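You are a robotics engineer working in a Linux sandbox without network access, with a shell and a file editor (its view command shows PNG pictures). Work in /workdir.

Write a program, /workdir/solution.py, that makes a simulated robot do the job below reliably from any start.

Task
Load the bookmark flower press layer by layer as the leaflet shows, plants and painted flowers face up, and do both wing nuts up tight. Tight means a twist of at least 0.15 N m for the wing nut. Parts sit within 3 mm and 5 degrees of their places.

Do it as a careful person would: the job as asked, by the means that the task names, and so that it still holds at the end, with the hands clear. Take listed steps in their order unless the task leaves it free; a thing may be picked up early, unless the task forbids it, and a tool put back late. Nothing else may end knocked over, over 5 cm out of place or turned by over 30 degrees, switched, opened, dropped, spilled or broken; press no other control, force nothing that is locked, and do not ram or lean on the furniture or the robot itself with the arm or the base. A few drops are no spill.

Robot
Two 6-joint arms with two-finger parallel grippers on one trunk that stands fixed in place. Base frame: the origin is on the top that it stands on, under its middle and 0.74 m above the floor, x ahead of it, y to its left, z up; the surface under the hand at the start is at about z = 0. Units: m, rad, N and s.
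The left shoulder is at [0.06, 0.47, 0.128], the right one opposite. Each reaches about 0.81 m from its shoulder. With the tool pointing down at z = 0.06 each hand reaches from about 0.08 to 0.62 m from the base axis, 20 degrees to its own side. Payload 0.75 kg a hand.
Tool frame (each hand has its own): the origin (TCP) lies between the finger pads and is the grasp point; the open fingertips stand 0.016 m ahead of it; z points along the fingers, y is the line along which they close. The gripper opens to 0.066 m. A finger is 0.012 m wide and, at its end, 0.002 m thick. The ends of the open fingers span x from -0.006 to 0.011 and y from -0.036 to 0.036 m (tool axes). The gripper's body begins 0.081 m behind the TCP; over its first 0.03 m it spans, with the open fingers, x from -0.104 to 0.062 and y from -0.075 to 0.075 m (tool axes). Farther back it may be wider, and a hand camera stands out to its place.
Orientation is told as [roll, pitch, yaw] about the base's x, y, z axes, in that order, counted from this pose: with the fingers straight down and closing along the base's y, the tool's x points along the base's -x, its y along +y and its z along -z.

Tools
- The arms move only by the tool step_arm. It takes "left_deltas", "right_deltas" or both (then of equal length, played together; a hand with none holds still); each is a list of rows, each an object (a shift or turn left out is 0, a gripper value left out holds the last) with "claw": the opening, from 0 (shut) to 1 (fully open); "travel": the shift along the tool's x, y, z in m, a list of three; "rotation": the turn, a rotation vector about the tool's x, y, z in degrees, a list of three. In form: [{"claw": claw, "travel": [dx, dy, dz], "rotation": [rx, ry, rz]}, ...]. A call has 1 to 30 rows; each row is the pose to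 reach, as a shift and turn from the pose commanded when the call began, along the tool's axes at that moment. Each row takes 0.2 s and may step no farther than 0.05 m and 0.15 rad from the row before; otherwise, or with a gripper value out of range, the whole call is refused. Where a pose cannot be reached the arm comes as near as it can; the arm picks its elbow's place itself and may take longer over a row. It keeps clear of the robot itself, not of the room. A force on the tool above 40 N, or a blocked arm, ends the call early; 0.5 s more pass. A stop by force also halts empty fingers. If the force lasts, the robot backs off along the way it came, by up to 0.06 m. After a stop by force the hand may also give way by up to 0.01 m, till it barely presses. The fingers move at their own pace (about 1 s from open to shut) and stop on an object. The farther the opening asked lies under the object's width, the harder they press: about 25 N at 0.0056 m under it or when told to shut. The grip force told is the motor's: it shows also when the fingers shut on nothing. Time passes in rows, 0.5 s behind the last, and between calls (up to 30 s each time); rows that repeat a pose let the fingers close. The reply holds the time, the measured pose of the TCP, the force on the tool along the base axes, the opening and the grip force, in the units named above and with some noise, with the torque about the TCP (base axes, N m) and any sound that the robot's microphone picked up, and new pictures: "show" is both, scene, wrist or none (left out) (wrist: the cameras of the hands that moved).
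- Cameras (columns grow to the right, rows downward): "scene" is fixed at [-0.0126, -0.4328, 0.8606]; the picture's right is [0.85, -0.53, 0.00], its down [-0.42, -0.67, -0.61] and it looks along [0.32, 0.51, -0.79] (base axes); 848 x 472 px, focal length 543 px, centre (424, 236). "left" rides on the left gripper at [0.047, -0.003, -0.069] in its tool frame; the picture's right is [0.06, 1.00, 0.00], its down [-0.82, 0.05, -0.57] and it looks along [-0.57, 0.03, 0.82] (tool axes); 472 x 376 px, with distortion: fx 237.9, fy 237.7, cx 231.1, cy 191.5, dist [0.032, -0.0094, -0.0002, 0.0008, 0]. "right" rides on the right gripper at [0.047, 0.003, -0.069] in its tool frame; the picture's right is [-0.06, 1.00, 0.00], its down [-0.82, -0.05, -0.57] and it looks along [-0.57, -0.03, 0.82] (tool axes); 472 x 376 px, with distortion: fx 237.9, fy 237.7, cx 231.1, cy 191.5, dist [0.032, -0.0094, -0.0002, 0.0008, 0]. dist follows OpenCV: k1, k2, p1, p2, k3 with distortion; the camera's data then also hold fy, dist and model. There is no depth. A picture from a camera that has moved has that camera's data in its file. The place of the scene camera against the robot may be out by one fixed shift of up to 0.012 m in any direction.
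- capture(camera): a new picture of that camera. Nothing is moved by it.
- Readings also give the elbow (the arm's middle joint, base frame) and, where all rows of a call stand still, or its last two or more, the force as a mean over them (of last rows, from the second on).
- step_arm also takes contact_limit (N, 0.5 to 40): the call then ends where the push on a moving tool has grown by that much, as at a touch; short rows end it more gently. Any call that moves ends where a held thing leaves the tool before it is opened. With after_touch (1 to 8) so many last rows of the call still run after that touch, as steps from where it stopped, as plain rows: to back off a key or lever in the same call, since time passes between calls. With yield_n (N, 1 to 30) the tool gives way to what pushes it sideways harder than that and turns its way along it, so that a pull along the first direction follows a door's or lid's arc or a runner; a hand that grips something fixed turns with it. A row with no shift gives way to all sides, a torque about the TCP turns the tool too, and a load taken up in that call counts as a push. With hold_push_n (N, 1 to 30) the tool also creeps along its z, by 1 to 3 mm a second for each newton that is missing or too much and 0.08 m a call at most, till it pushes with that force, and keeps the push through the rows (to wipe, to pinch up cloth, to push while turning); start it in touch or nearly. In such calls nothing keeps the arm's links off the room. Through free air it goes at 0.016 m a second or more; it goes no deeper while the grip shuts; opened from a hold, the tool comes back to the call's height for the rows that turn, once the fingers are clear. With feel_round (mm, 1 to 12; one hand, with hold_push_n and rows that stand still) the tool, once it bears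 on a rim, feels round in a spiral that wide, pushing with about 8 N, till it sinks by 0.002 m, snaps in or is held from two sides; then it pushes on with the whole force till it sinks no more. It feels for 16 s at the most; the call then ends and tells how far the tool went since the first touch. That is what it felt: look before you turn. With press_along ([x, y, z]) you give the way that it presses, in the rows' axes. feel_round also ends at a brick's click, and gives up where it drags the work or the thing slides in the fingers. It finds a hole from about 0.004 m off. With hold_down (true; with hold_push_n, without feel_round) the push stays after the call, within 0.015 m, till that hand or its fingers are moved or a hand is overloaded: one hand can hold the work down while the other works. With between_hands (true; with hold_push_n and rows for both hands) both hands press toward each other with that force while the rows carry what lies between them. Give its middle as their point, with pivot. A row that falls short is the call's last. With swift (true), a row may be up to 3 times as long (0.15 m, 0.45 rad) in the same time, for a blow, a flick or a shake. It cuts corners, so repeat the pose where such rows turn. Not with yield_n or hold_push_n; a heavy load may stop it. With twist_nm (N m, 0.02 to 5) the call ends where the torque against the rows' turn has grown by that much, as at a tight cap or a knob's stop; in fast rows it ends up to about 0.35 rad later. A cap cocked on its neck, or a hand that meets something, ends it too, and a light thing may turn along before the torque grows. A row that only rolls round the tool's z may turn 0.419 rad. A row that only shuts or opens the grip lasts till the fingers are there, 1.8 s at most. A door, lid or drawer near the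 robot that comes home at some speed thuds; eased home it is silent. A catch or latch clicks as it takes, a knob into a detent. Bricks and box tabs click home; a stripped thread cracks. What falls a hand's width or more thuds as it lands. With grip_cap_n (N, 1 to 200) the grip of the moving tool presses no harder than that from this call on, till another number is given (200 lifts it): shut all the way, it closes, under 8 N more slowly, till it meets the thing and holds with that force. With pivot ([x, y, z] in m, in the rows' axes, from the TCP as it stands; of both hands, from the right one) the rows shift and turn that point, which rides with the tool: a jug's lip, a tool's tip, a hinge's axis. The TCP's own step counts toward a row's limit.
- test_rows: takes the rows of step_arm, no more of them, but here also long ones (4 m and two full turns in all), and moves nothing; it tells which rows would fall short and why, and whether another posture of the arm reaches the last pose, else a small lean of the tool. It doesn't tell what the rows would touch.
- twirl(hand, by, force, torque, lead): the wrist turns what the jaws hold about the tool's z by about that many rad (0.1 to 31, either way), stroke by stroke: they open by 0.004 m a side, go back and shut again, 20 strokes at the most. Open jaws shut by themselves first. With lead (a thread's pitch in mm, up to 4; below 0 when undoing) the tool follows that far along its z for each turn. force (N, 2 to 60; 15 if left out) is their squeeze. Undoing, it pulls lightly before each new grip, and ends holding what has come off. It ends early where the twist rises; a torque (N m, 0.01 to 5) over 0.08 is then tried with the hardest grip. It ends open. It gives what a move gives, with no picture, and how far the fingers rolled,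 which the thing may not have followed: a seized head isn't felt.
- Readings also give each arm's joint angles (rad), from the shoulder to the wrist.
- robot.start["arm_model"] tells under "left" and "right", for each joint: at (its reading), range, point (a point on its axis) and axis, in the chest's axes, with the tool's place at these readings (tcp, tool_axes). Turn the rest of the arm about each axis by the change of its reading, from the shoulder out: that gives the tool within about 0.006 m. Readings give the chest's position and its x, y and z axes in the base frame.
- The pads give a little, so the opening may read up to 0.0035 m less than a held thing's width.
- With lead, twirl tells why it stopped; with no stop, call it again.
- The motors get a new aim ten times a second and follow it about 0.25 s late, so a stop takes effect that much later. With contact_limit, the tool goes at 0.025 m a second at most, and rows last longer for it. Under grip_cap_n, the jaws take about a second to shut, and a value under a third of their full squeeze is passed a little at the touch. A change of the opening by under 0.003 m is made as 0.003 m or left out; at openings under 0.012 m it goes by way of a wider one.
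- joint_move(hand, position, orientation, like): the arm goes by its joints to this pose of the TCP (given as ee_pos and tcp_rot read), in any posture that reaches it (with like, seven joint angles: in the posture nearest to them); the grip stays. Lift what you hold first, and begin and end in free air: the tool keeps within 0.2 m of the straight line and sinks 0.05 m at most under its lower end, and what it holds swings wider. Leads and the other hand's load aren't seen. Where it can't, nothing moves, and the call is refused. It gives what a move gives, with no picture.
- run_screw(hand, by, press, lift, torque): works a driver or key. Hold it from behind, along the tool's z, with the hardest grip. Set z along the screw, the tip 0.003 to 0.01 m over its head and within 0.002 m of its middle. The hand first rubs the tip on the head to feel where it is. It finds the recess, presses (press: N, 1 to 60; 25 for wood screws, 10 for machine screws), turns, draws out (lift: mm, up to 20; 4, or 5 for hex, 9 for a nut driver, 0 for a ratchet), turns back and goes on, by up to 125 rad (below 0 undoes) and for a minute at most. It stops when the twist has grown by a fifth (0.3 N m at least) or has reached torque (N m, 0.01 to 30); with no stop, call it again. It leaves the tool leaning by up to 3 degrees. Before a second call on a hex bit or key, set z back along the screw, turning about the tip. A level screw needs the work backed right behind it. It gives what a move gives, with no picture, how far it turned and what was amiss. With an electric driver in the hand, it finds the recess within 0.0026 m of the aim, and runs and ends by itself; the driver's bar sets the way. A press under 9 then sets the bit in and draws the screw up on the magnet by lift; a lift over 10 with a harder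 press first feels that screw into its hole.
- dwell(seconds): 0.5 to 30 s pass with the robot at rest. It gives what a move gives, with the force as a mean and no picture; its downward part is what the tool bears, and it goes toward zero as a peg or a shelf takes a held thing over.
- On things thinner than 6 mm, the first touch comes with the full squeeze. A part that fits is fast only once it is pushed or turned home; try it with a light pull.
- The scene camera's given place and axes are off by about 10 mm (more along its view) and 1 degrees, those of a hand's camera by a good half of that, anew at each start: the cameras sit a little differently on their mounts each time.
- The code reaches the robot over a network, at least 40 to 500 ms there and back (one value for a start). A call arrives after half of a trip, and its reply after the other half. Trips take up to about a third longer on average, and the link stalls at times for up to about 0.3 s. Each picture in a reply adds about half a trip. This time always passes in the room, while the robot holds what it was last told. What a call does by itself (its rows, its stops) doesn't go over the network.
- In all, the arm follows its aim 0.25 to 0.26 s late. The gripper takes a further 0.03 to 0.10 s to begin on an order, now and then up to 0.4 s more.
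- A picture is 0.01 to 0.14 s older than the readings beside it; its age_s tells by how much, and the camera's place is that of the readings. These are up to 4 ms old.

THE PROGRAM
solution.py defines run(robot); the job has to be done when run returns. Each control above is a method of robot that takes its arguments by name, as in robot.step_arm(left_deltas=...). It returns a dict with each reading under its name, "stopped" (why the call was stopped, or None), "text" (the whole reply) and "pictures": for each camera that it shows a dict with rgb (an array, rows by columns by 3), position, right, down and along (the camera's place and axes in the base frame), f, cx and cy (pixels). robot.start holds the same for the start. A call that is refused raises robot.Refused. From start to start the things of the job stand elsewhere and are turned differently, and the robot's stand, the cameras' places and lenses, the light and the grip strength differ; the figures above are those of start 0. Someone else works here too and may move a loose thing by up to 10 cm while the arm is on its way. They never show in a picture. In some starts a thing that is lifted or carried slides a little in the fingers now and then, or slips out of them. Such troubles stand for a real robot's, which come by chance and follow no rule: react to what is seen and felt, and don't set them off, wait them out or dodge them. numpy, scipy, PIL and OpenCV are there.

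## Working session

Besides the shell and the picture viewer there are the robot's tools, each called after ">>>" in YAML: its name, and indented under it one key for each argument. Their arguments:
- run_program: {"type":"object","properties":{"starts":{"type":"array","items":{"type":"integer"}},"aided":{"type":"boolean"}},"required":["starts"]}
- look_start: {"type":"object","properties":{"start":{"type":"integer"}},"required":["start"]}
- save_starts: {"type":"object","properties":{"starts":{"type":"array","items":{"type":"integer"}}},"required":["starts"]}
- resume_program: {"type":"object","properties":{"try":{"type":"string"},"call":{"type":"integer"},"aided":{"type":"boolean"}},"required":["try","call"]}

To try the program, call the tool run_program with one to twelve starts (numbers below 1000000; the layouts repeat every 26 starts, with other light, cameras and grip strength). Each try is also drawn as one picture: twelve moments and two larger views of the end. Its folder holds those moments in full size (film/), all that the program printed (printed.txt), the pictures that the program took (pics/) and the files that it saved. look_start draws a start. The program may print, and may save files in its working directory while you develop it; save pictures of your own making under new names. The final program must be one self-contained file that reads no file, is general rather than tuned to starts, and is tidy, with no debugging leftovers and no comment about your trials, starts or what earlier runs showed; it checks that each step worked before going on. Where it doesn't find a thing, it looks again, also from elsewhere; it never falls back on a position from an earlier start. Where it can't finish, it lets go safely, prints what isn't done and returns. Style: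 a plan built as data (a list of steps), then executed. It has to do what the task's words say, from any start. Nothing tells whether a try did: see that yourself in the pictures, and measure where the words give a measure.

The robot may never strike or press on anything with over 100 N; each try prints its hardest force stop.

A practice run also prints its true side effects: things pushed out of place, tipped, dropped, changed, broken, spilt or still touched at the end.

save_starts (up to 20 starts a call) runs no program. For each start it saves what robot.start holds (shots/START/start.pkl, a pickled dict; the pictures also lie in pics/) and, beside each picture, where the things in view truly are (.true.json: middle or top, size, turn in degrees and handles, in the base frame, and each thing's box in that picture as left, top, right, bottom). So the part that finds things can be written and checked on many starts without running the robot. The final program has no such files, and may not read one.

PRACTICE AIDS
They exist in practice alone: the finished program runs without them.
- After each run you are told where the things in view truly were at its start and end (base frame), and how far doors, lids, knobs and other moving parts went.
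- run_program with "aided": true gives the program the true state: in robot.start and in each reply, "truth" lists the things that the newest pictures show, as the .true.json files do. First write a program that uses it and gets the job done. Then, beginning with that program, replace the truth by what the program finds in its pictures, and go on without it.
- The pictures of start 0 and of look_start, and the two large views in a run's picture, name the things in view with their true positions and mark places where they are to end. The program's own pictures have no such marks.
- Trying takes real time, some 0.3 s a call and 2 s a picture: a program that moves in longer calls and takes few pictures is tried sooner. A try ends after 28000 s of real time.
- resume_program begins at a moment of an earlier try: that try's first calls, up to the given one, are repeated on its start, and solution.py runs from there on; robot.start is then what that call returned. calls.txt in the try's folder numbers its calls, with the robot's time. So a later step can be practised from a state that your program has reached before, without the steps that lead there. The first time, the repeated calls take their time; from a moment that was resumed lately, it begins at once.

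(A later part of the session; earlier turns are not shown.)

```bash
cd /workdir; cat src/e_nut.py src/f_find.py src/g_room.py src/w_debug.py; cat exp/e14.py dev.py v.py
```

```text
def brassiness(rgb):
    return (rgb[..., 0] - rgb[..., 2]) / (rgb[..., 0] + rgb[..., 2] + 20.0)


def like_nut(rgb):
    """From 0 to 1: how like brass a colour is, be it in the light or dark and greenish where it mirrors the room."""
    red, green = rgb[..., 0] - rgb[..., 2], rgb[..., 1] - rgb[..., 2]
    deep = np.clip(10 * green / (rgb[..., 1] + rgb[..., 2] + 12) - 0.9, 0, 1)
    return deep * np.clip((green - 0.58 * red) / (0.1 * np.abs(red) + 1), 0.15, 1)


class WingNut:
    """A hub with two wings. Its frame: the middle of the hub's underside, x along the wings, z up the bore."""

    HUB = np.array([(6.4, 0.0), (6.75, 0.4), (6.75, 7.2), (6.4, 7.6)]) / 1000
    WING = np.array([(5.4, 2.0), (10.95, 2.95), (16.35, 8.9), (16.3, 14.7), (13.1, 16.55), (8.8, 13.75), (5.4, 7.85)]) / 1000
    THICKNESS = 0.003
    MIDDLE = np.array([0.0, 0.0, 0.008])
    GRIP_HEIGHT = 0.0118
    half, height, holes = np.array([0.00675, 0.01635]), 0.0166, np.zeros((1, 3))

    def __init__(self):
        wing = np.array([(x, side * self.THICKNESS / 2, z) for x, z in self.WING for side in (-1, 1)])
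        self.pieces = [np.vstack([circle(20)[0] * radius + [0, 0, z] for radius, z in self.HUB]), wing, wing * [-1, 1, 1]]
        self.points = np.vstack(self.pieces)
        self.box = self.points.min(0), self.points.max(0)
        self.turns = Rotation.random(3000, random_state=0).as_matrix()
        self.widths = np.array([((self.points - self.MIDDLE) @ way.T @ circle(24)[0].T).max(0) for way in self.turns])

    def mouths(self):
        return self.holes

    def guesses(self, view, blob, z, count):
        """Poses at this height in which the nut would be as wide in all directions as a blob of pixels."""
        middle = view.on_level(blob.mean(0), z)
        sight = middle - view.pose[:3, 3]
        across = unit(np.cross(view.pose[:3, 1], sight))
        axes = np.c_[across, np.cross(unit(sight), across), unit(sight)]
        rays = view.rays(blob) @ view.pose[:3, :3].T @ axes
        ring = circle(24)[0]
        errors = (rays / rays[:, 2:] @ ring.T).max(0) * np.linalg.norm(sight) - self.widths
        shifts = errors @ ring / 12
        errors -= shifts @ ring.T + 0.7 * errors.mean(1, keepdims=True)
        misses, poses = errors.std(1), []
        while len(poses) < count and misses.min() < 0.0015:
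            best = misses.argmin()
            poses.append(frame(axes @ self.turns[best], middle + axes @ shifts[best]) @ frame(None, -self.MIDDLE))
            alike = (self.turns * self.turns[best]).sum(1)
            misses[(np.abs(alike[:, 0]) > 0.9) & (alike[:, 2] > 0.9)] = np.inf
        return poses

    def outlines(self, view, pose):
        """For each convex piece the corners of its outline: as points of the nut, and as pixels."""
        seen = inverse(view.pose) @ pose
        for piece in self.pieces:
            pixels = view.pixels(apply(seen, piece))
            order = cv2.convexHull(pixels.astype(np.float32), returnPoints=False)[:, 0]
            yield piece[order], pixels[order]

    def hide(self, view, pose, margin=3):
        for _, pixels in self.outlines(view, pose):
            view.hide(pixels, margin)

    def mask(self, view, pose):
        inside = np.zeros_like(view.hidden)
        for _, pixels in self.outlines(view, pose):
            cv2.fillPoly(inside, [np.round(np.clip(pixels, -3000, 3000)).astype(np.int32)], 1)
        return inside

    def slide(self, view, poses, reach):
        """The pose, slid level by up to reach pixels, in which the nut best covers what looks like brass."""
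        brass = np.float32(like_nut(cv2.GaussianBlur(view.rgb, (0, 0), 1.0)) * (view.hidden == 0))
        brass = np.pad(brass, reach)
        best = (-np.inf, poses[0])
        for pose in poses:
            inside = self.mask(view, pose)
            around = cv2.dilate(inside, np.ones((11, 11), np.uint8))
            if inside.sum() > 20:
                x, y, width, height = cv2.boundingRect(around)
                pattern = np.float32(inside / inside.sum() - (around - inside) / (around - inside).sum())
                scores = cv2.matchTemplate(brass[y:y + height + 2 * reach, x:x + width + 2 * reach],
                                           pattern[y:y + height, x:x + width], cv2.TM_CCORR)
                shift = np.array(np.unravel_index(scores.argmax(), scores.shape))[::-1] - reach
                middle = apply(pose, self.MIDDLE)
                if scores.max() > best[0]:
                    best = scores.max(), shifted(pose, view.on_level(view.project(middle) + shift, middle[2]) - middle)
        return best[1]

    def find(self, view, pose, reach):
        if apply(inverse(view.pose) @ pose, self.points)[:, 2].min() < 0.02:
            return NO_EDGES
        pieces = []
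        for corners, pixels in self.outlines(view, pose):
            runs = np.roll(pixels, -1, 0) - pixels
            marks = np.r_[0, np.cumsum(np.linalg.norm(runs, axis=1))]
            steps = np.linspace(0, marks[-1], 40, endpoint=False) + marks[-1] / 80
            points = np.stack([np.interp(steps, marks, np.r_[column, column[0]]) for column in corners.T], 1)
            normals = unit(runs[:, ::-1] * [1, -1])
            pieces.append((points, normals[np.searchsorted(marks, steps) - 1], normals, (normals * pixels).sum(1)))
        points, normals = (np.vstack([piece[k] for piece in pieces]) for k in (0, 1))
        pixels = view.project(apply(pose, points))
        shown = view.clear(pixels + 2 * normals) & view.clear(pixels - 2 * normals)
        for _, _, sides, levels in pieces:
            shown &= ((pixels + 1.5 * normals) @ sides.T - levels).max(1) > 0.7
        if shown.sum() < 12:
            return NO_EDGES
        spots, rise = find_edges(view.rgb, pixels[shown], normals[shown], reach,
                                 lambda colours: 0.05 + like_nut(colours), lambda colours: 1.1 - like_nut(colours))
        return points[shown], spots, normals[shown], np.clip(rise / 8, 0, 1) * (rise > 2)


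NUT = WingNut()


# ---------------------------------------------------------------- finding parts

SHAPES = {'card': STRIP, 'pansy sheet': STRIP, 'blotter': STRIP, 'fern sheet': STRIP,
          'top board': BOARD, 'base': BASE, 'washer': WASHER, 'wing nut': NUT}
RAIL_TOP, BOARD_TOP = 0.017, 0.058
ON_MAT = np.array([0.01, 0.01, 1e-5, 1e-4, 1e-4, 0.1])


class Part:
    """A thing that was seen: what it is, its pose over the mat, and the picture that showed it."""

    def __init__(self, kind, pose, view, guesses=()):
        self.kind, self.pose, self.view, self.guesses = kind, pose, view, list(guesses)
        self.shape = SHAPES[kind]

    @property
    def middle(self):
        return apply(self.pose, np.mean(self.shape.box, 0))


def materials(rgb):
    """Masks of what the colours may be made of."""
    shape = rgb.shape[:-1]
    hsv = cv2.cvtColor(np.asarray(rgb, np.float32).reshape(-1, 1, 3) / 255, cv2.COLOR_RGB2HSV).reshape(*shape, 3)
    hue, colour, light = hsv[..., 0], hsv[..., 1], hsv[..., 2]

    def hues(low, high):
        return (hue - low) % 360 < high - low

    return {'ground': is_mat(rgb) | (is_table(rgb) & (colour > 0.1) & (colour < 0.4)),
            'wood': hues(20, 42) & (colour > 0.28) & (colour < 0.7) & (light > 0.3),
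            'pink': hues(310, 370) & (colour > 0.14) & (colour < 0.42) & (light > 0.45),
            'white': (colour < 0.21) & (light > 0.55),
            'grey': (colour < 0.22) & (light > 0.25),
            'green': hues(75, 150) & (colour > 0.28),
            'violet': hues(250, 345) & (colour > 0.42) & (light > 0.3),
            'brass': hues(39, 68) & (colour > 0.62) & (light > 0.14),
            'paint': (hues(-15, 14) | hues(45, 65)) & (colour > 0.6) & (light > 0.4)}


class TopView:
    """A picture laid out flat at one height, as seen from above."""

    def __init__(self, view, z, step, reach):
        height = view.pose[2, 3] - z
        self.middle = view.pose[:2, 3] + 0.8 * height * view.pose[:2, 2]
        self.step, self.size = step, 2 * int(min(reach, 2.2 * height) / step)
        self.spots = self.place(np.stack(np.meshgrid(*[np.arange(self.size)] * 2), -1))
        points = np.concatenate([self.spots, np.full((self.size, self.size, 1), z)], -1)
        pixels = view.project(points).astype(np.float32)
        self.rgb = cv2.remap(view.rgb, pixels[..., 0], pixels[..., 1], cv2.INTER_LINEAR)
        self.clear = view.clear(pixels) & (apply(inverse(view.pose), points)[..., 2] > 0.02)
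        self.clear &= np.linalg.norm(self.spots - view.pose[:2, 3], axis=-1) < 2.6 * height

    def place(self, cells):
        return self.middle + (np.asarray(cells) - self.size / 2) * self.step

    def oblongs(self, evidence, half):
        """Places and yaws of oblongs of this size; evidence is above zero on them and below it on the ground."""
        image = np.dstack([evidence, np.maximum(evidence, 0)]).astype(np.float32) * self.clear[..., None]
        inner = tuple(int(n) | 1 for n in 2 * half / self.step)
        outer = tuple(n + 2 * int(0.008 / self.step) for n in inner)
        best, yaws = np.zeros(evidence.shape, np.float32), np.zeros(evidence.shape)
        for yaw in range(0, 180, 5):
            matrix = cv2.getRotationMatrix2D((self.size / 2, self.size / 2), yaw, 1)
            turned = cv2.warpAffine(image, matrix, evidence.shape)
            inside = cv2.boxFilter(turned, -1, inner, normalize=False, borderType=cv2.BORDER_CONSTANT)
            around = cv2.boxFilter(turned[..., 1], -1, outer, normalize=False, borderType=cv2.BORDER_CONSTANT)
            score = (inside[..., 0] - 1.5 * (around - inside[..., 1])) / np.prod(inner)
            score = cv2.warpAffine(score, matrix, evidence.shape, flags=cv2.WARP_INVERSE_MAP | cv2.INTER_LINEAR)
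            yaws[score > best] = np.radians(yaw)
            best = np.maximum(best, score)
        found = []
        while best.max() > 0.25 and len(found) < 5:
            at = np.unravel_index(best.argmax(), best.shape)
            found.append((*self.spots[at], yaws[at]))
            local = (self.spots - self.spots[at]) @ turn([0, 0, yaws[at]])[:2, :2]
            best[(np.abs(local) < half * [1.7, 1.5]).all(-1)] = 0
        return found


def shares_on(view, points):
    """How much of the points shows, and the shares of the materials there."""
    pixels = view.project(points)
    shown = view.clear(pixels) & (apply(inverse(view.pose), points)[:, 2] > 0.02)
    masks = materials(sample(view.rgb, pixels))
    return shown.mean(), {name: (mask & shown).sum() / max(shown.sum(), 1) for name, mask in masks.items()}


def is_grained(view, pose):
    """Whether a slab's face is streaked along its length, as wood is and card is not."""
    x, y = np.meshgrid(np.linspace(-0.06, 0.06, 32), np.linspace(-0.021, 0.021, 15), indexing='ij')
    pixels = view.project(apply(pose, np.stack([x, y, 0 * x], -1))).reshape(8, 4, 15, 2)
    whole = view.clear(pixels).all((1, 2))
    if whole.sum() < 3:
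        return False
    profiles = np.log(sample(view.rgb, pixels[whole]).sum(-1).mean(1) + 1).T
    smooth = np.vander(y[0], 3) @ np.polyfit(y[0], profiles, 2)
    return np.median((profiles - smooth).std(0)) > 0.035


def slab_kind(view, pose):
    """What a slab is, told by its face; None where too little of it shows."""
    shown, share = shares_on(view, apply(pose, STRIP.face()))
    if shown < 0.5:
        return None
    if share['pink'] > 0.75:
        return 'blotter'
    if share['white'] > 0.35 and max(share['green'], share['violet']) > 0.04:
        return 'fern sheet' if share['green'] > share['violet'] else 'pansy sheet'
    if share['wood'] > 0.5 and share['paint'] > 0.05:
        return 'top board'
    return 'card' if share['wood'] > 0.8 else None


def has_bolts(view, pose, stack_top):
    """Whether a slab at this pose has the bolts standing on it."""
    press = flat_frame(*pose[:2, 3], BASE_TOP, yaw_of(pose))
    looks = [shares_on(view, apply(press, shaft)) for shaft in Bolts(stack_top).shafts()]
    return any(shown > 0.5 and share['grey'] > 0.6 for shown, share in looks)


def fit_lying(views, shape, guess):
    """The pose of a flat part that lies still, laid level where it is so, and the share of its outline that fits."""
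    pose, share, cover = fit_outline(views, shape, guess, np.array([0.01, 0.01, 0.008, 0.08, 0.08, 0.1]))
    levels = np.array([BOARD_TOP, RAIL_TOP, MAT_TOP, 0.0]) + shape.height
    level = levels[np.abs(levels - pose[2, 3]).argmin()]
    if abs(level - pose[2, 3]) < 0.002 + 3 * np.sqrt(cover[2, 2]):
        eye = views[0].pose[:3, 3]
        middle = eye + (pose[:3, 3] - eye) * (level - eye[2]) / (pose[2, 3] - eye[2])
        flat, flat_share, _ = fit_outline(views, shape, flat_frame(*middle, yaw_of(pose)),
                                          np.array([0.005, 0.005, 1e-5, 1e-4, 1e-4, 0.05]), (5, 3, 2, 1.5))
        if flat_share > share - 0.08:
            return flat, flat_share
    return pose, share


def fit_held(view, shape, held):
    """How a part sits in the fingers, searched from how it sat before, and the share of its outline that fits."""
    pinch = frame(None, (0.003, 0, 0.011))
    if shape is WASHER:
        spread, pitches, enough = np.array([0.001, 0.001, 0.001, 0.03, 0.2, 0.02]), (0, -0.3, 0.3, -0.6, 0.6), 0.9
    else:
        spread, pitches, enough = np.array([0.004, 0.001, 0.005, 0.03, 0.06, 0.02]), (0, 0.12, -0.12, 0.26, -0.26), 0.7
    fits = []
    for slide in ((0, 0, 0), (0, 0, 0.003), (-0.006, 0, 0.002), (0.006, 0, 0.002)):
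        for pitch in pitches:
            guess = view.tool @ pinch @ frame(turn([0, pitch, 0]), slide) @ inverse(pinch) @ held
            pose, share, _ = fit_outline([view], shape, guess, spread * (1 + any(slide)), (8, 4, 2, 1.5), view.tool)
            fits.append((inverse(view.tool) @ pose, share))
            if share > enough:
                break
        best = max(fits, key=lambda fit: fit[1] - 0.15 * angle_between(fit[0][:3, 2], held[:3, 2]))
        if best[1] > 0.7:
            break
    return best


def slab_guesses(view, z):
    above = TopView(view, z, 0.002, 0.42)
    masks = materials(above.rgb)
    faces = (masks['wood'] | masks['paint'], masks['pink'], masks['white'] | masks['green'] | masks['violet'])
    return [flat_frame(x, y, z, yaw) for face in faces
            for x, y, yaw in above.oblongs(1.0 * face - (masks['ground'] & ~face), STRIP.half + 0.001)]


def find_slabs(view, floor):
    """The boards and sheets that a picture shows lying at about this height."""
    parts = []
    for guess in slab_guesses(view, floor + 0.008):
        kind = slab_kind(view, guess)
        if kind is None:
            continue
        pose, share = fit_lying([view], SHAPES[kind], guess)
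        if share > 0.6 and -0.002 < pose[2, 3] < 0.09 and slab_kind(view, pose) == kind:
            if kind != 'card' or not is_grained(view, pose):
                parts.append(Part(kind, pose, view))
    return parts


def find_presses(view, kind, stack_top):
< truncated lines 298-299 >
...  for guess in slab_guesses(view, stack_top):
        if slab_kind(view, guess) == ('card' if kind == 'base' else kind):
            pose, share, _ = fit_outline([view], SHAPES[kind], guess, ON_MAT)
            if share > 0.5 and has_bolts(view, pose, stack_top):
                yield flat_frame(*pose[:2, 3], BASE_TOP, np.pi / 2 + wrap(yaw_of(pose) - np.pi / 2, np.pi))


def find_washers(view, floor):
    above = TopView(view, floor + 0.004, 0.001, 0.25)
    grey = np.float32(materials(above.rgb)['grey'] & ~is_table(above.rgb) & above.clear)
    radius = np.hypot(*np.meshgrid(*[np.arange(-16, 17)] * 2))
    face, around = (radius > 4) & (radius < 8.6), (radius > 12) & (radius < 16)
    score = cv2.filter2D(grey, -1, np.float32(face / face.sum() - around / around.sum()))
    parts = []
    for _ in range(6):
        at = np.unravel_index(score.argmax(), score.shape)
        if score[at] < 0.55:
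            break
        score[np.linalg.norm(above.spots - above.spots[at], axis=-1) < 0.015] = 0
        pose, share = fit_lying([view], WASHER, flat_frame(*above.spots[at], floor + 0.004, 0))
        if share > 0.6 and -0.004 < pose[2, 3] < 0.07:
            parts.append(Part('washer', pose, view))
    return parts


NUT_SPREAD = np.array([0.006, 0.006, 0.006, 0.3, 0.3, 0.3])


def brass_blobs(view):
    """For each patch of brass its pixels: as they are, and with the pale glare that adjoins them."""
    soft = cv2.GaussianBlur(view.rgb, (0, 0), 0.7)
    brass = materials(soft)['brass'] & (view.hidden == 0)
    patches, count = ndimage.label(ndimage.binary_dilation(brass, iterations=2))
    warm, _ = ndimage.label(brass | ((brassiness(soft) > 0.2) & (view.hidden == 0)))
    for number in range(1, count + 1):
        patch = brass & (patches == number)
        if patch.sum() >= 15:
            yield [np.argwhere(mask)[:, ::-1].astype(float) for mask in (patch, np.isin(warm, warm[patch]))]


def fit_nut(views, guesses):
    """The best of the fits from these guesses: the pose and the share of its outline that fits."""
    fits = [fit_outline(views, NUT, guess, NUT_SPREAD, (6, 4, 3, 2, 2))[:2] for guess in guesses]
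    return max(fits, key=lambda fit: fit[1], default=(None, 0.0))


def is_brass(view, pose):
    """Whether the picture is brass-coloured where a nut at this pose would show."""
    colours = view.rgb[(NUT.mask(view, pose) > 0) & (view.hidden == 0)]
    yellow = (colours[:, 1] - colours[:, 2] > 0.645 * (colours[:, 0] - colours[:, 2])) & (brassiness(colours) > 0.2)
    return len(colours) > 20 and yellow.mean() > 0.45


def find_nuts(view, floor):
    parts = []
    for blobs in brass_blobs(view):
        if np.linalg.norm(view.on_level(blobs[0].mean(0), floor) - view.pose[:3, 3]) < 0.42:
            guesses = [guess for blob in blobs for guess in NUT.guesses(view, blob, floor, 4)]
            pose, share = fit_nut([view], guesses)
            if share > 0.55 and is_brass(view, pose):
                parts.append((share, Part('wing nut', pose, view, guesses)))
    parts = [part for _, part in sorted(parts, key=lambda found: -found[0])]
    return [part for rank, part in enumerate(parts)
            if all(np.linalg.norm(part.middle - better.middle) > 0.015 for better in parts[:rank])]


# ---------------------------------------------------------------- keeping clear

def box_points(low, high, step):
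    """Points over the faces of a box."""
    axes = [np.linspace(a, b, int(np.ceil((b - a) / step)) + 1) for a, b in zip(low, high)]
    points = np.stack(np.meshgrid(*axes), -1).reshape(-1, 3)
    return points[(np.isclose(points, low) | np.isclose(points, high)).any(1)]


BODY = np.vstack([box_points((-0.036, -0.075, -0.111), (0.036, 0.075, -0.081), 0.02),
                  box_points((0.035, -0.016, -0.095), (0.064, 0.016, -0.06), 0.02),
                  box_points((-0.118, -0.026, -0.16), (-0.04, 0.026, -0.1), 0.02),
                  box_points((-0.04, -0.04, -0.24), (0.04, 0.04, -0.111), 0.03)])


def finger_points(gap, depths=(0, 0.004, 0.008, 0.014, 0.021, 0.03, 0.04, 0.05, 0.065, 0.08)):
    """Points over both fingers at these distances from their ends, in the tool's frame."""
    return np.array([(x, side * (gap / 2 + y), TIP - depth) for depth in depths for side in (-1, 1)
                     for x in np.linspace(max(-0.002 - 0.35 * depth, -0.022), min(0.0085 + 0.19 * depth, 0.022), 3)
                     for y in (0, min(0.002 + 0.49 * depth, 0.025))])


class Block:
    """A box to keep clear of."""

    def __init__(self, pose, low, high):
        self.back = inverse(pose @ frame(None, (np.array(low) + high) / 2))
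        self.half = (np.array(high) - low) / 2

    def distance(self, points):
        beyond = np.abs(apply(self.back, points)) - self.half
        return float((np.linalg.norm(np.maximum(beyond, 0), axis=1) + np.minimum(beyond.max(1), 0)).min())


def cluttered(view, points):
    """The share of the points at which the picture shows something other than bare mat or table."""
    pixels = view.project(points)
    colours = sample(cv2.medianBlur(view.rgb, 5), pixels)
    taken = ~materials(colours)['ground'] & (colours.max(1) > 45) & (blueness(colours) < 0.12)
    return float((taken & view.clear(pixels)).mean())


LEAFLET = Block(frame(turn([0, np.radians(20), 0]), (MAT_HALF[0] + 0.002, 0, 0)), (0, -0.23, 0), (0.1, 0.23, 0.3))


DEBUG = {'calls': 0, 'log': None, 'views': 0, 'time': 0}


def trace(*words, view=None):
    if DEBUG.get('offline'):
        return
    if DEBUG['log'] is None:
        DEBUG['log'] = open('trace.txt', 'w', buffering=1)
        os.makedirs('views', exist_ok=True)
    text = ' '.join(np.array2string(w, precision=1 if np.abs(w).max() > 0.9 else 3, suppress_small=True, max_line_width=300)
                    if isinstance(w, np.ndarray) and w.size else str(w) for w in words)
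    if view is not None:
        DEBUG['views'] += 1
        view.number = DEBUG['views']
        state = dict(view.__dict__, rgb=view.rgb.astype(np.uint8), hidden=np.packbits(view.hidden))
        pickle.dump(state, open('views/%03d.pkl' % DEBUG['views'], 'wb'))
        text = 'v%d ' % DEBUG['views'] + text
    DEBUG['log'].write('c%d t%.0f %s\n' % (DEBUG['calls'], DEBUG['time'], text))


def record(control, arguments, reply):
    DEBUG['calls'] += 1
    DEBUG['time'] = reply.get('time', 0)
    if 'truth' in reply:
        DEBUG['truth'] = reply['truth']
    plain = ('_ee_pos', '_tcp_rot', '_contact_force', '_torque', '_finger_gap', '_grip_force', '_joint angles', '_elbow',
             'chest ', 'time:', 'joints allow', 'pictures', '_mean force', 'truth', 'taken')
    extra = [line for line in reply['text'].split('\n') if line and not any(p in line[:30] for p in plain)]
    if extra or reply['stopped']:
        trace('NOTE', control, reply['stopped'], extra)


def show_truth(*names):
    for t in DEBUG.get('truth', []):
        if any(n in t['name'] for n in names):
            trace('   TRUTH', t['name'], t['centre'], t.get('yaw'), t.get('tilt'), {k: v for k, v in t.items() if k not in ('name', 'centre', 'yaw', 'tilt', 'size', 'box', 'foot_top_z')} or '')


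class _Saver(pickle.Pickler):
    def persistent_id(self, obj):
        if obj is self.robot:
            return 'robot'
        for name, value in globals().items():
            if value is obj and name.isupper() and not isinstance(obj, (int, float, str, tuple, list, dict, np.ndarray)):
                return name
        if isinstance(obj, type) and globals().get(obj.__name__) is obj and obj.__name__ != 'Rotation':
            return obj.__name__
        return None


def save_state(job, label):
    with open('state_%s.pkl' % label, 'wb') as file:
        saver = _Saver(file)
        saver.robot = job.rig.robot
        saver.dump((DEBUG['calls'], job))
    trace('STATE', label, 'saved at call', DEBUG['calls'])


def load_state(robot, path):
    class Loader_(pickle.Unpickler):
        def persistent_load(self, name):
            return robot if name == 'robot' else globals()[name]
    DEBUG['calls'], job = Loader_(open(path, 'rb')).load()
    return job


def trace_joints(arm, rows):
    if DEBUG.get('offline'):
        return
    if 'jlog' not in DEBUG:
        DEBUG['jlog'] = open('joints.txt', 'w', buffering=1)
    last = DEBUG.get('last' + arm.hand, (arm.aim, arm.joints))
    DEBUG['last' + arm.hand] = (arm.aim.copy(), arm.joints.copy())
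    f = lambda v: ' '.join('%6.1f' % x for x in v * 1e3)
    DEBUG['jlog'].write('c%d %s n%d daim %s | dq %s | lag %s | sag %s | gap %.1f F %s\n' % (DEBUG['calls'], arm.hand[0], len(rows), f(arm.aim - last[0]), f(arm.joints - last[1]), f(arm.aim - arm.joints), f(arm.sag), arm.gap * 1e3, arm.force))


class Exp(Fastener):
    force_tilt = np.zeros(3)
    SQUARE = 0.3

    def set_on_bolt(self, grasp, end):
        arm = grasp.arm

        def tool(bottom):
            yaw = yaw_of(self.over_bolt(arm, end, -self.ROLL) @ grasp.held)
            return flat_frame(*self.bolt(end)[:2], bottom, yaw) @ frame(turn(self.force_tilt)) @ inverse(grasp.held)

        trace('in-hand tilt', angle_between(grasp.held[:3, 2], [0, 0, -1]), grasp.held[:3, 3] * 1e3)
        view = arm.over_to(tool(BOLT_TOP + 0.035))
        self.see_held(grasp, NUT, view)
        NUT.hide(view, view.tool @ grasp.held)
        if not self.see_press(view):
            raise Trouble('the press is not where it was')
        self.see_held(grasp, NUT, arm.go_and_look(tool(BOLT_TOP + 0.007), pace=0.008))
        for _ in range(3):
            mouths = apply(grasp.held, NUT.mouths())
            arm.settle(tool(BOLT_TOP), mouths, (0.0005, 0.0015, 0.018), above=0.004)
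            if self.see_held(grasp, NUT, arm.look()) < 0.0006:
                break
        arm.dip(mouths, Screwed.FREE_HEIGHT)
        self.see_held(grasp, NUT, arm.look())
        pose = arm.pose @ grasp.held
        error = pose[:3, 3] - self.bolt(end)
        trace('dipped', error * 1e3, pose[:2, 2] * 1e3, 'TILT %.1f' % np.degrees(np.linalg.norm(pose[:2, 2])), arm.force)
        return error[2] < -0.0005 and np.linalg.norm(error[:2]) < 0.0025

    def run_some(self, nut, most):
        stopped_at = -np.inf
        while nut.turned < most:
            self.come_round(nut, np.pi / 2, -self.ROLL)
            wary = nut.turned < max(10, stopped_at + 1)
            if not self.stroke(nut, self.ROLL - nut.arm.roll, self.SLOW if wary else self.FAST, twist_nm=self.SNUG):
                if nut.turned < stopped_at + 1:
                    return False
                stopped_at = nut.turned
        return True


def run(robot):
    job = Exp(robot)
    rng = np.random.default_rng(int(abs(robot.start['left_contact_force'][0] * 10 + robot.start['pictures']['left']['rgb'].sum())))
    end = int(rng.choice([-1, 1]))
    try:
        job.calibrate()
        for step in (('top board', 0), ('washer', end), ('washer', -end)):
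            trace('=== STEP', step)
            job.lay(*step)
            show_truth('press', step[0])
        trace('=== STEP nut', end)
        grasp = job.fetch_nut(end)
        save_state(job, 'fetched')
        for cycle, tilt in enumerate((rng.uniform(2, 6), rng.uniform(0, 3.5))):
            angle = rng.uniform(0, 2 * np.pi)
            job.force_tilt = np.radians(tilt) * np.array([np.cos(angle), np.sin(angle), 0])
            trace('=== CYCLE', cycle, 'forced %.1f' % tilt, 'about %.0f' % np.degrees(angle))
            nut = job.start_nut(grasp, end)
            job.steady_press(end)
            free = job.run_some(nut, 10 if cycle == 0 else 14)
            trace('RESULT', 'free' if free else 'JAM', '%.1f' % nut.turned)
            show_truth('nut', 'base')
            if cycle == 0:
                grasp = job.back_off(nut, end)
                show_truth('nut', 'base')
    except Trouble as trouble:
        trace('TROUBLE', trouble)
        show_truth('')
        print(trouble)
    save_state(job, 'end')
import glob,pickle,json,os
for f in sorted(glob.glob('/workdir/src/[a-w]_*.py')): exec(compile(open(f).read(),f,'exec'))
np.set_printoptions(precision=4,suppress=True,linewidth=170)
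def load(path):
    p=json.load(open(path[:-4]+'.json')); p['rgb']=cv2.imread(path)[...,::-1]; return View(p)
def bgr(v,k=1):
    im=np.ascontiguousarray(v.rgb[...,::-1]).astype(np.uint8)
    return cv2.resize(im,None,fx=k,fy=k,interpolation=cv2.INTER_CUBIC) if k!=1 else im
def dots(im,pts,col=(0,0,255),k=1,r=0):
    for p in np.reshape(pts,(-1,2)):
        if np.abs(p).max()<5000: cv2.circle(im,tuple(np.round((p+.5)*k-.5).astype(int)),r,col,-1)
    return im
def montage(ims,n,path='/workdir/tmp/a.png'):
    ims=list(ims)
    while len(ims)%n: ims.append(ims[0]*0)
    cv2.imwrite(path,np.vstack([np.hstack(ims[i:i+n]) for i in range(0,len(ims),n)]))
def rectify(v,z,x0,x1,y0,y1,res):
    X,Y=np.meshgrid(np.arange(x1,x0,-res),np.arange(y1,y0,-res),indexing='ij')
    px=v.project(np.stack([X,Y,X*0+z],-1)).astype(np.float32)
    return cv2.remap(bgr(v),px[...,0],px[...,1],cv2.INTER_CUBIC)
SPREAD=np.array([.02,.02,.02,.08,.08,.08])
def tool(r,h): return frame(Rotation.from_euler('xyz',r[h+'_tcp_rot']).as_matrix()@TOOL_DOWN,r[h+'_ee_pos'])
MATY={0:.035,20:.035,14:.085,19:.085,22:.085}
def matpose(s): return flat_frame(.375,MATY.get(s%26,-.015),0,0)
NOM=[(STRIP,flat_frame(x,y,.021,np.pi/2)) for x in(-.1,-.005,.09) for y in(-.255,.255)]+[(BASE,flat_frame(-.015,0,.022,np.pi/2)),(BOARD,flat_frame(.095,0,.02,np.pi/2))]
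DEBUG['offline']=True
def vload(run,n):
    s=pickle.load(open(f'{run}/views/{n:03d}.pkl','rb')); v=View.__new__(View); v.__dict__.update(s)
    v.rgb=v.rgb.astype(np.float32); v.hidden=np.unpackbits(v.hidden)[:v.height*v.width].reshape(v.height,v.width).copy(); return v
def lastrun(s=None): return sorted(glob.glob('/workdir/runs/*_start%s'%('*' if s is None else s)))[-1]
def allviews():
    out=[]
    for s in pickle.load(open('/workdir/tmp/V.pkl','rb')):
        v=View.__new__(View); v.__dict__.update(s); v.rgb=v.rgb.astype(np.float32); out.append(v)
    return out
def show(run,ns,k=1.3,n=3):
    ims=[]
    for i in ns:
        im=bgr(vload(run,i),k); cv2.putText(im,str(i),(5,20),0,.7,(0,0,255),2); ims.append(im)
    montage(ims,n)
def crop(v,p,k=4,size=400,poses=(),label=None):
    M=np.array([[k,0,size/2-k*p[0]],[0,k,size/2-k*p[1]]])
    im=cv2.warpAffine(bgr(v),M,(size,size),flags=cv2.INTER_CUBIC)
    for pose,col in zip(poses,((0,0,255),(0,255,0),(255,0,255))):
        for _,px in NUT.outlines(v,pose):
            cv2.polylines(im,[np.round((px*k+M[:,2])*16).astype(np.int32)],True,col,1,cv2.LINE_AA,4)
    if label is not None: cv2.putText(im,str(label),(5,20),0,.7,(0,0,255),2)
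    return im
def tips(run,ns,k=3,size=480,n=4,z=.012):
    run=glob.glob('/workdir/runs/'+run+'*')[0]
    montage([crop(v,v.project(apply(v.tool,[0,0,z])),k,size,label=i) for i in ns for v in [vload(run,i)]],n)
import sys
from dev import *
run=glob.glob('/workdir/runs/'+sys.argv[1]+'*')[0]; ns=[int(a) for a in sys.argv[2:]]
show(run,ns,1.3 if len(ns)>4 else 1.8,3 if len(ns)>4 else min(2,len(ns)))
```

```bash
cd /workdir; for s in 1 2 5 6 7 8 10 12 14 17 20 21; do echo "##### $s"; grep -E "CYCLE|dipped|started|stroke|RESULT|on bolt|TROUBLE|in-hand" runs/020_start$s/trace.txt | cut -c1-170; done
```

```text
##### 1
c21 t44 TROUBLE the right arm stopped: stopped in row 7 (right hand): the held thing left the tool; the commanded pose is now the measured one
##### 2
c102 t203 TROUBLE the left arm stopped: stopped in row 22 (left hand): the held thing left the tool; the commanded pose is now the measured one
##### 5
c96 t214 === CYCLE 0 forced 3.1 about 140
c96 t214 in-hand tilt 0.008870760255344577 [-0.2  0.1 20.2]
c102 t0 dipped [ 0.3 -0.2 -1.6] [ 12.2 -14.3] TILT 1.1 [-5.9 -7.8  3.4]
c103 t231 started [ 1.1 -0.1 -2.3] [26.6 -5.4] [-8.5 -8.9 -0.3] 0.02589370507432937
c114 t252 on bolt [-14.8 -83.9  65.3] off [-0.417  0.379 -0.39 ] 0 ['0.96']
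c118 t262 stroke 3.10 of 3.10 turned 8.3 True twist 0.01 gap 31.9 [3.8 3.2 0.6]
c120 t266 on bolt [-14.8 -84.5  64.9] off [-0.011 -0.537  0.113] 0 ['0.91']
c121 t273 stroke 3.14 of 3.14 turned 11.5 True twist -0.01 gap 31.9 [ 3.3  3.6 -0.4]
c121 t273 RESULT free 11.5
c123 t276 on bolt [-15.1 -84.7  64.8] off [-0.231 -0.227  0.375] 0 ['0.94']
c125 t281 on bolt [-14.8 -84.9  64.3] off [ 0.057 -0.429 -0.096] 0 ['0.95']
c127 t286 on bolt [-14.7 -84.9  64.4] off [ 0.092 -0.442 -0.013] 0 ['0.94']
c128 t289 TROUBLE the wing nut does not stand on its bolt
##### 6
c156 t295 === CYCLE 0 forced 2.2 about 208
c156 t295 in-hand tilt 0.016461775879572402 [-0.  -0.2 21.2]
c162 t0 dipped [-0.1  0.3 -1.3] [38.4 34.1] TILT 2.9 [-5.1 -5.5 -0.1]
c163 t311 started [-0.2  0.7 -1.7] [ 4.6 18.2] [-6.2 -6.5 -2.9] 0.057529331254170986
c173 t328 on bolt [-15.1 -82.   65.3] off [ 0.4  0.6 -1. ] 1 ['0.63', '0.55', '0.60']
c181 t342 stroke 3.16 of 3.16 turned 8.4 True twist 0.05 gap 31.7 [1.4 1.8 0.2]
c183 t346 on bolt [-14.9 -82.5  65.3] off [ 0.277 -0.462  0.517] 10 ['0.99']
c184 t347 on bolt [-14.9 -82.5  65.2] off [ 0.011 -0.006 -0.025] -0 ['0.99']
c185 t357 stroke 3.31 of 3.32 turned 11.7 True twist 0.06 gap 32.0 [ 0.3 -0.1 -0.8]
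c185 t357 RESULT free 11.7
c187 t359 on bolt [-14.4 -82.4  64.2] off [ 0.464  0.056 -0.488] -0 ['0.94']
c190 t367 stroke -5.19 of -5.20 turned 6.5 True twist -0.02 gap 32.0 [-2.  -2.6 -0.1]
c192 t371 on bolt [-13.9 -81.9  67. ] off [0.5 0.6 1.9] 0 ['0.71']
c196 t378 stroke -3.13 of -3.14 turned 3.3 True twist -0.03 gap 32.0 [ 4.6  5.9 -0.7]
c198 t382 on bolt [-15.3 -82.   65.9] off [-1.4 -0.1 -1.5] 1 ['0.96']
c199 t385 stroke -1.83 of -1.84 turned 1.5 True twist -0.07 gap 32.0 [2.6 3.7 1.2]
c201 t389 on bolt [-15.2 -82.   66.1] off [ 0.033  0.025 -0.098] 1 ['0.97']
c204 t396 stroke -4.42 of -4.43 turned -2.9 True twist -0.06 gap 32.0 [3.2 2.1 0.2]
c207 t0 === CYCLE 1 forced 1.5 about 86
c208 t404 in-hand tilt 0.007570472076881155 [-1.9 -0.  22.9]
c222 t0 dipped [ 1.2  0.5 -2.3] [ 5. 10.] TILT 0.6 [-5.1 -5.6  0. ]
c223 t426 started [ 1.4  1.5 -1.6] [-27.1  13.9] [-5.6 -7.2  2.3] 0.07426892784502616
c234 t445 on bolt [-12.6 -80.6  65.4] off [ 0.1  0.7 -1. ] 0 ['0.87']
c240 t453 stroke 0.03 of 3.18 turned 5.2 False twist 0.01 gap 32.0 [-3.2 -3.9  0.3]
c243 t456 on bolt [-11.9 -80.6  65.3] off [ 0.726  0.071 -0.087] -0 ['0.95']
c249 t470 stroke 3.13 of 3.14 turned 8.3 True twist 0.08 gap 32.0 [ 5.1  5.1 -0.6]
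c251 t474 on bolt [-10.8 -80.2  65.3] off [1.1 0.4 0.5] 0 ['0.96']
c258 t490 stroke 3.13 of 3.14 turned 11.5 True twist 0.07 gap 32.0 [-2.1 -3.7  0.4]
c260 t493 on bolt [-12.6 -80.8  65. ] off [-1.8 -0.6  0.2] -0 ['0.96']
c263 t500 stroke 3.14 of 3.15 turned 14.6 True twist 0.02 gap 32.0 [-0.1 -1.7 -0.8]
c263 t500 RESULT free 14.6
##### 7
c93 t206 === CYCLE 0 forced 2.0 about 213
c93 t206 in-hand tilt 0.019173889121681872 [ 0.2  0.  21. ]
c99 t0 dipped [ 0.2  0.3 -1.5] [ 3.4 14. ] TILT 0.8 [-7.4 -9.3 -0.6]
c100 t221 started [-0.2  0.3 -2.8] [10.2 -6.8] [-3.7 -5.6 -0.5] 0.05404013154570222
c109 t238 on bolt [-14.5 -82.6  64.9] off [-0.473 -0.093 -0.206] 1 ['0.65', '0.62', '0.64']
c119 t252 stroke 0.34 of 3.12 turned 5.5 False twist -0.02 gap 2.2 [4.3 4.4 2.9]
c122 t256 on bolt [  0.8 -77.1  60.6] off [15.3  5.5 -4.3] -82 ['0.22', '0.33', '0.32']
c124 t262 on bolt [  0.6 -82.6  64.9] off [15.1 -0.1 -0. ] 53 ['0.12', '0.29', '0.40']
c126 t267 on bolt [  1.1 -81.9  65.4] off [15.6  0.7  0.5] 41 ['0.13', '0.27', '0.76']
c126 t267 TROUBLE the wing nut does not stand on its bolt
##### 8
c115 t249 === CYCLE 0 forced 5.9 about 222
c115 t249 in-hand tilt 0.0040411374369763026 [-0.   0.1 20.4]
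c132 t0 dipped [ 0.2 -1.4 -0.5] [67.  -2.3] TILT 3.8 [-2.7  4.5  5.5]
c133 t277 started [ 1.3 -0.8 -1.4] [ 20.3 -15.6] [-6.5  7.4  3.3] 0.015488744939050985
c142 t294 on bolt [-16.1  83.1  65.8] off [ 0.6 -0.9 -0.8] 1 ['0.97']
c146 t304 stroke 3.16 of 3.17 turned 8.3 True twist 0.00 gap 32.0 [  7.3 -10.5   2.1]
c148 t307 on bolt [-15.6  83.7  65.4] off [0.537 0.563 0.065] -1 ['0.97']
c149 t316 stroke 3.14 of 3.14 turned 11.5 True twist 0.05 gap 32.0 [-6.4  9.9  0.6]
c149 t316 RESULT free 11.5
c151 t318 on bolt [-15.6  84.1  64.8] off [ 0.011  0.44  -0.103] -0 ['0.98']
c153 t322 on bolt [-15.5  84.2  64.7] off [ 0.118  0.492 -0.165] -0 ['0.97']
c155 t327 on bolt [-15.4  84.2  64.8] off [ 0.243  0.531 -0.143] -0 ['0.97']
c156 t329 TROUBLE the wing nut does not stand on its bolt
##### 10
c96 t190 TROUBLE the fingers do not get down round the part
##### 12
c101 t208 TROUBLE the fingers did not close on the part
##### 14
c13 t32 TROUBLE the left arm stopped: stopped in row 7 (left hand): the held thing left the tool; the commanded pose is now the measured one
##### 17
c102 t212 TROUBLE the fingers do not get down round the part
##### 20
c105 t219 === CYCLE 0 forced 4.6 about 300
c105 t219 in-hand tilt 0.003343710020453924 [ 0.4 -0.1 20.2]
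c118 t0 dipped [-0.6  1.4 -1.8] [-33.6 -73.9] TILT 4.6 [-3.3  5.2  1.7]
c119 t242 started [ 0.6  0.5 -1.7] [-20.2 -36. ] [-6.2  8.5  0.4] 0.003205571706183108
c135 t268 on bolt [-14.7  83.4  65.8] off [-0.112 -0.618 -0.523] 1 ['0.97']
c138 t279 stroke 3.09 of 3.09 turned 8.3 True twist 0.01 gap 31.9 [ 3.5 -4.4 -0.8]
c140 t283 on bolt [-14.3  83.6  65.5] off [0.399 0.276 0.143] -0 ['0.97']
c141 t291 stroke 3.13 of 3.14 turned 11.5 True twist 0.04 gap 31.9 [-8.   8.9  0.3]
c141 t291 RESULT free 11.5
c143 t294 on bolt [-15.   83.9  64.8] off [-0.713  0.262 -0.171] -0 ['0.96']
c144 t300 stroke -5.18 of -5.19 turned 6.3 True twist -0.11 gap 31.9 [ 3.8 -4.   1.5]
c146 t304 on bolt [-14.3  83.5  65.6] off [ 0.698 -0.398 -0.015] -0 ['0.95']
c147 t309 stroke -3.14 of -3.15 turned 3.2 True twist -0.07 gap 31.9 [-0.8  1.5 -0.7]
c149 t312 on bolt [-14.1  83.5  66. ] off [ 0.226 -0.016 -0.086] 0 ['0.96']
c150 t316 stroke -1.64 of -1.65 turned 1.5 True twist -0.09 gap 31.9 [-0.9 -0.6  0.2]
c152 t320 on bolt [-14.2  83.5  66.3] off [-0.162  0.003  0.043] 0 ['0.96']
c153 t325 stroke -4.66 of -4.66 turned -3.1 True twist 0.01 gap 31.9 [-1.1  1.9  0.4]
c156 t0 === CYCLE 1 forced 3.4 about 66
c157 t334 in-hand tilt 0.0031010030694658616 [-0.6  0.1 22.8]
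c167 t0 dipped [-0.3  0.1 -1.7] [-37.   -2.8] TILT 2.1 [-2.9  5.   2.7]
c168 t352 started [-1.   0.3 -3.2] [ -7.7 -11.4] [-1.   1.6  1.9] 0.136689237230828
c179 t372 on bolt [-15.4  84.2  65.1] off [ 0.194 -0.571  0.323] 0 ['0.54', '0.53', '0.55']
c181 t377 on bolt [-4.3 79.6 65.4] off [11.2 -5.2  0.6] 14 ['0.19', '0.89']
c182 t379 on bolt [-4.4 79.7 65.3] off [-0.028  0.122 -0.142] 0 ['0.83']
c186 t386 stroke 1.22 of 3.36 turned 6.4 False twist -0.13 gap 31.9 [-4.2  6.6 -0.3]
c189 t390 on bolt [-5.  80.6 65.2] off [-0.58   0.885  0.105] 1 ['0.96']
c190 t392 stroke 0.04 of 2.16 turned 6.5 False twist 0.01 gap 31.9 [-3.8  4.4 -0.6]
c191 t394 RESULT JAM 6.5
##### 21
c112 t210 === CYCLE 0 forced 2.7 about 340
c112 t210 in-hand tilt 0.010423753960455357 [ 0.4 -0.1 20.5]
c119 t0 dipped [ 0.2  0.3 -1.7] [14.7  1.7] TILT 0.8 [-0.3  0.2  5.1]
c120 t232 started [-0.5  0.5 -2.6] [2.9 1.8] [-9.5 12.4 -0.3] 0.06904756873527292
c122 t238 TROUBLE the press is not where it was
```

```bash
cd /workdir; sed -n '/c121/,$p' runs/020_start5/trace.txt | cut -c1-190 | head -24; echo; sed -n '/^c100 /,$p' runs/020_start7/trace.txt | cut -c1-190 | head -44
```

```text
c121 t273 stroke 3.14 of 3.14 turned 11.5 True twist -0.01 gap 31.9 [ 3.3  3.6 -0.4]
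c121 t273 RESULT free 11.5
c121 t273    TRUTH wing nut [0.224, 0.059, 0.014] -39.0 90 
c121 t273    TRUTH wing nut [0.36, -0.1, 0.073] 174.0 0 
c121 t273    TRUTH press base [0.36, -0.017, 0.038] -90.0 0 
c122 t0 v49 look right n 1504 surprise [-0.2  0.2  0.  -0.1 -1.3  0.3] odd 1 tool [-15.1 -84.2  84.9]
c123 t276 v50 look right n 1553 surprise [-0.1  0.1 -0.1 -0.1  0.6  1.5] odd 3 tool [-15.2 -84.8  85. ]
c123 t276 on bolt [-15.1 -84.7  64.8] off [-0.231 -0.227  0.375] 0 ['0.94']
c124 t278 v51 look right n 1427 surprise [ 0.112  0.017  0.011 -0.409  0.795 -0.786] odd 0 tool [-14.6 -84.7  85.2]
c125 t281 v52 look right n 1555 surprise [-0.1  0.   0.1  1.5 -1.2  1.1] odd 2 tool [-14.3 -84.   85.3]
c125 t281 on bolt [-14.8 -84.9  64.3] off [ 0.057 -0.429 -0.096] 0 ['0.95']
c126 t284 v53 look right n 1407 surprise [-0.1  0.  -0.  -1.1 -0.2 -0.5] odd 0 tool [-14.1 -84.2  85.3]
c127 t286 v54 look right n 1568 surprise [ 0.1  0.1  0.1 -0.1  1.1  0.1] odd 1 tool [-14.3 -84.1  85.3]
c127 t286 on bolt [-14.7 -84.9  64.4] off [ 0.092 -0.442 -0.013] 0 ['0.94']
c128 t289 v55 look right n 1407 surprise [-0.3 -0.2 -0.1  0.8 -0.  -1.5] odd 2 tool [-14.1 -83.9  85.3]
c128 t289 TROUBLE the wing nut does not stand on its bolt
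c128 t289    TRUTH corrugated card [0.275, 0.24, 0.019] -90.0 0 
c128 t289    TRUTH pansy sheet [0.37, -0.27, 0.019] -90.0 0 
c128 t289    TRUTH pink blotter [0.465, 0.24, 0.019] -90.0 0 
c128 t289    TRUTH corrugated card [0.465, -0.27, 0.019] -90.0 0 
c128 t289    TRUTH fern sheet [0.37, 0.24, 0.019] -90.0 0 
c128 t289    TRUTH pink blotter [0.275, -0.27, 0.019] -90.0 0 
c128 t289    TRUTH painted top board [0.361, -0.017, 0.029] -90.0 0 
c128 t289    TRUTH washer [0.36, 0.066, 0.035] -135.0 0 

c100 t221 v43 look right n 1180 surprise [-0.3  0.1 -0.3  0.4  0.9  0.3] odd 1 tool [-14.  -82.1  85.1]
c100 t221 held [ -0.2   0.7  -0.6 -50.7  -0.8  14.5] 0.94
c100 t221 started [-0.2  0.3 -2.8] [10.2 -6.8] [-3.7 -5.6 -0.5] 0.05404013154570222
c102 t228 v44 look left n 1148 surprise [-0.1 -0.2 -0.2 -1.4  2.8 -0.5] odd 3 tool [-15.5  77.2  72.1]
c102 t228 press [-15.4   0.2] 0.93 [-14.7   0.5] 90.46 0.88 [0.4 0.3 5. ]
c103 t229 settle 1 worst 0.40
c105 t232 settle 1 worst 0.95
c106 t234 gripped 0.0576 off [ 0.  -0.8 -0.  12.6 -0.2 11.6]
c108 t0 v45 look right n 1199 surprise [ 0.   0.   0.2 -0.5 -1.1 -0.2] odd 2 tool [-13.9 -82.1  85.4]
c109 t238 v46 look right n 1745 surprise [ 0.092 -0.346  0.335  0.063  0.128 -0.507] odd 1 tool [ -8.2 -87.7  85.6]
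c109 t238 on bolt [-14.5 -82.6  64.9] off [-0.473 -0.093 -0.206] 1 ['0.65', '0.62', '0.64']
c117 t248 settle 8 worst 6.79
c119 t252 NOTE step_arm stopped in row 4 (right hand): the held thing left the tool; the commanded pose is now the measured one ['stopped in row 4 (right hand): the held thing left the tool;
c119 t252 stroke 0.34 of 3.12 turned 5.5 False twist -0.02 gap 2.2 [4.3 4.4 2.9]
c121 t0 v47 look right n 1754 surprise [-0.2  0.   0.3 -0.3  0.5  1.1] odd 2 tool [ -5.2 -92.2  87.8]
c122 t256 v48 look right n 1773 surprise [-0.1  0.1 -0.3 -1.1 -1.1 -0.6] odd 3 tool [ -4.9 -92.1  88.3]
c122 t256 on bolt [  0.8 -77.1  60.6] off [15.3  5.5 -4.3] -82 ['0.22', '0.33', '0.32']
c123 t259 v49 look right n 1317 surprise [0.  0.2 0.1 0.1 1.2 0.9] odd 1 tool [-10.3 -87.4  89. ]
c124 t262 v50 look right n 1713 surprise [ 0.113 -0.252  0.101 -0.847  0.075 -0.742] odd 0 tool [ -5.7 -91.   89.9]
c124 t262 on bolt [  0.6 -82.6  64.9] off [15.1 -0.1 -0. ] 53 ['0.12', '0.29', '0.40']
c125 t264 v51 look right n 1348 surprise [-0.3  0.1 -0.1  1.3  0.3  0.1] odd 1 tool [ -8.1 -88.5  90.6]
c126 t267 v52 look right n 1725 surprise [ 0.1 -0.  -0.1 -1.  -1.   0.6] odd 1 tool [ -5.6 -89.8  91.1]
c126 t267 on bolt [  1.1 -81.9  65.4] off [15.6  0.7  0.5] 41 ['0.13', '0.27', '0.76']
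c126 t267 TROUBLE the wing nut does not stand on its bolt
c126 t267    TRUTH corrugated card [0.275, 0.24, 0.019] -90.0 0 
c126 t267    TRUTH pansy sheet [0.37, -0.27, 0.019] -90.0 0 
c126 t267    TRUTH pink blotter [0.465, 0.24, 0.019] -90.0 0 
c126 t267    TRUTH corrugated card [0.465, -0.27, 0.019] -90.0 0 
c126 t267    TRUTH fern sheet [0.37, 0.24, 0.019] -90.0 0 
c126 t267    TRUTH pink blotter [0.275, -0.27, 0.019] -90.0 0 
c126 t267    TRUTH painted top board [0.369, -0.014, 0.029] 94.0 1 
c126 t267    TRUTH washer [0.363, 0.069, 0.036] -129.0 1 
c126 t267    TRUTH washer [0.376, -0.097, 0.036] -41.0 1 
c126 t267    TRUTH wing nut [0.227, 0.075, 0.015] 16.0 90 
c126 t267    TRUTH wing nut [0.376, -0.097, 0.074] 13.0 1 
c126 t267    TRUTH press base [0.369, -0.014, 0.038] -86.0 1 
c126 t267    TRUTH blue project board [0.375, -0.015, 0.009] -90.0 0 
c126 t267    TRUTH leaflet [0.635, -0.015, 0.133] -90.0 0 
c126 t267    TRUTH grey project board [0.37, 0.075, -0.393] -90.0 0 
c126 t267 STATE end saved at call 126
```

```bash
cd /workdir; sed -n '/^c99 /,/^c121 /p' runs/020_start7/joints.txt | cut -c1-220; echo; sed -n '/^c167 /,/^c183 /p' runs/020_start20/joints.txt | cut -c1-220;  sed -n '/^c167 /,/^c183 /p' runs/020_start20/trace.txt | cut -c1-200
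```

```text
c167 t0 v61 look left n 1453 surprise [-0.039 -0.034 -0.154  0.663 -0.341 -0.118] odd 1 tool [-15.4  83.7  88.7]
c167 t0 held [-0.1  0.2  0.  -9.1 -0.9  8.3] 0.97
c167 t0 dipped [-0.3  0.1 -1.7] [-37.   -2.8] TILT 2.1 [-2.9  5.   2.7]
c168 t352 v62 look left n 987 surprise [-0.113  0.065  0.048 -0.533 -0.68   0.536] odd 0 tool [-15.4  84.1  86.9]
c168 t352 held [ -0.4  -0.1  -0.3   7.3 -24.1  -4.2] 1.00
c168 t352 started [-1.   0.3 -3.2] [ -7.7 -11.4] [-1.   1.6  1.9] 0.136689237230828
c170 t359 v63 look right n 1238 surprise [-0.2 -0.1  0.4  0.1 -1.  -0.9] odd 3 tool [-21.9 -78.   69.5]
c170 t359 press [-17.7   2. ] 0.90 [-17.6   1.8] 88.61 0.84 [0.5 0.3 5.8]
c172 t362 settle 2 worst 0.96
c175 t366 settle 2 worst 0.66
c176 t367 gripped 0.0577 off [ -0.4  -0.1   0.  -10.4   5.    0.2]
c178 t0 v64 look left n 1037 surprise [ 0.1 -0.   0.3 -1.5 -0.7 -1.4] odd 4 tool [-15.   83.9  88.3]
c179 t372 v65 look left n 1289 surprise [-0.297 -0.03   0.05  -0.113  0.883 -0.188] odd 0 tool [-15.7  83.8  88. ]
c179 t372 on bolt [-15.4  84.2  65.1] off [ 0.194 -0.571  0.323] 0 ['0.54', '0.53', '0.55']
c180 t375 v66 look left n 1892 surprise [0.199 0.154 0.053 0.834 0.826 0.424] odd 1 tool [-14.6  84.3  88.2]
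c181 t377 v67 look left n 1263 surprise [-0.1  0.  -0.1 -0.5 -1.2  0.5] odd 1 tool [-14.2  84.4  88.2]
c181 t377 on bolt [-4.3 79.6 65.4] off [11.2 -5.2  0.6] 14 ['0.19', '0.89']
c182 t379 v68 look left n 1228 surprise [-0.2 -0.  -0.   0.6 -0.6 -1.1] odd 1 tool [-14.4  84.5  88.2]
c182 t379 on bolt [-4.4 79.7 65.3] off [-0.028  0.122 -0.142] 0 ['0.83']
c184 t382 settle 2 worst 0.55
c186 t386 NOTE step_arm stopped in row 11 (left hand): the torque grew by the amount asked; the commanded pose is now the measured one ['stopped in row 11 (left hand): the torque grew by the amount as
c186 t386 stroke 1.22 of 3.36 turned 6.4 False twist -0.13 gap 31.9 [-4.2  6.6 -0.3]
c188 t0 v69 look left n 1856 surprise [ 0.113 -0.21  -0.099  0.425 -0.568  0.104] odd 1 tool [-4.6 80.5 85.4]
c189 t390 v70 look left n 1846 surprise [-0.2  0.2 -0.1 -1.   0.8 -1. ] odd 4 tool [-4.3 80.1 85.9]
c189 t390 on bolt [-5.  80.6 65.2] off [-0.58   0.885  0.105] 1 ['0.96']
c189 t390 settle 0 worst 0.59
c190 t392 NOTE step_arm stopped in row 4 (left hand): the torque grew by the amount asked; the commanded pose is now the measured one ['stopped in row 4 (left hand): the torque grew by the amount aske
c190 t392 stroke 0.04 of 2.16 turned 6.5 False twist 0.01 gap 31.9 [-3.8  4.4 -0.6]
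c191 t394 RESULT JAM 6.5
c191 t394    TRUTH wing nut [0.372, 0.117, 0.074] 13.0 0 
c191 t394    TRUTH wing nut [0.207, -0.068, 0.007] 0.0 90 
c191 t394    TRUTH press base [0.367, 0.034, 0.038] -93.0 0 
c191 t394 STATE end saved at call 191
```

```bash
cd /workdir; python v.py 020_start7 43 45 46 47 48 49
```

```text
(no output)
```

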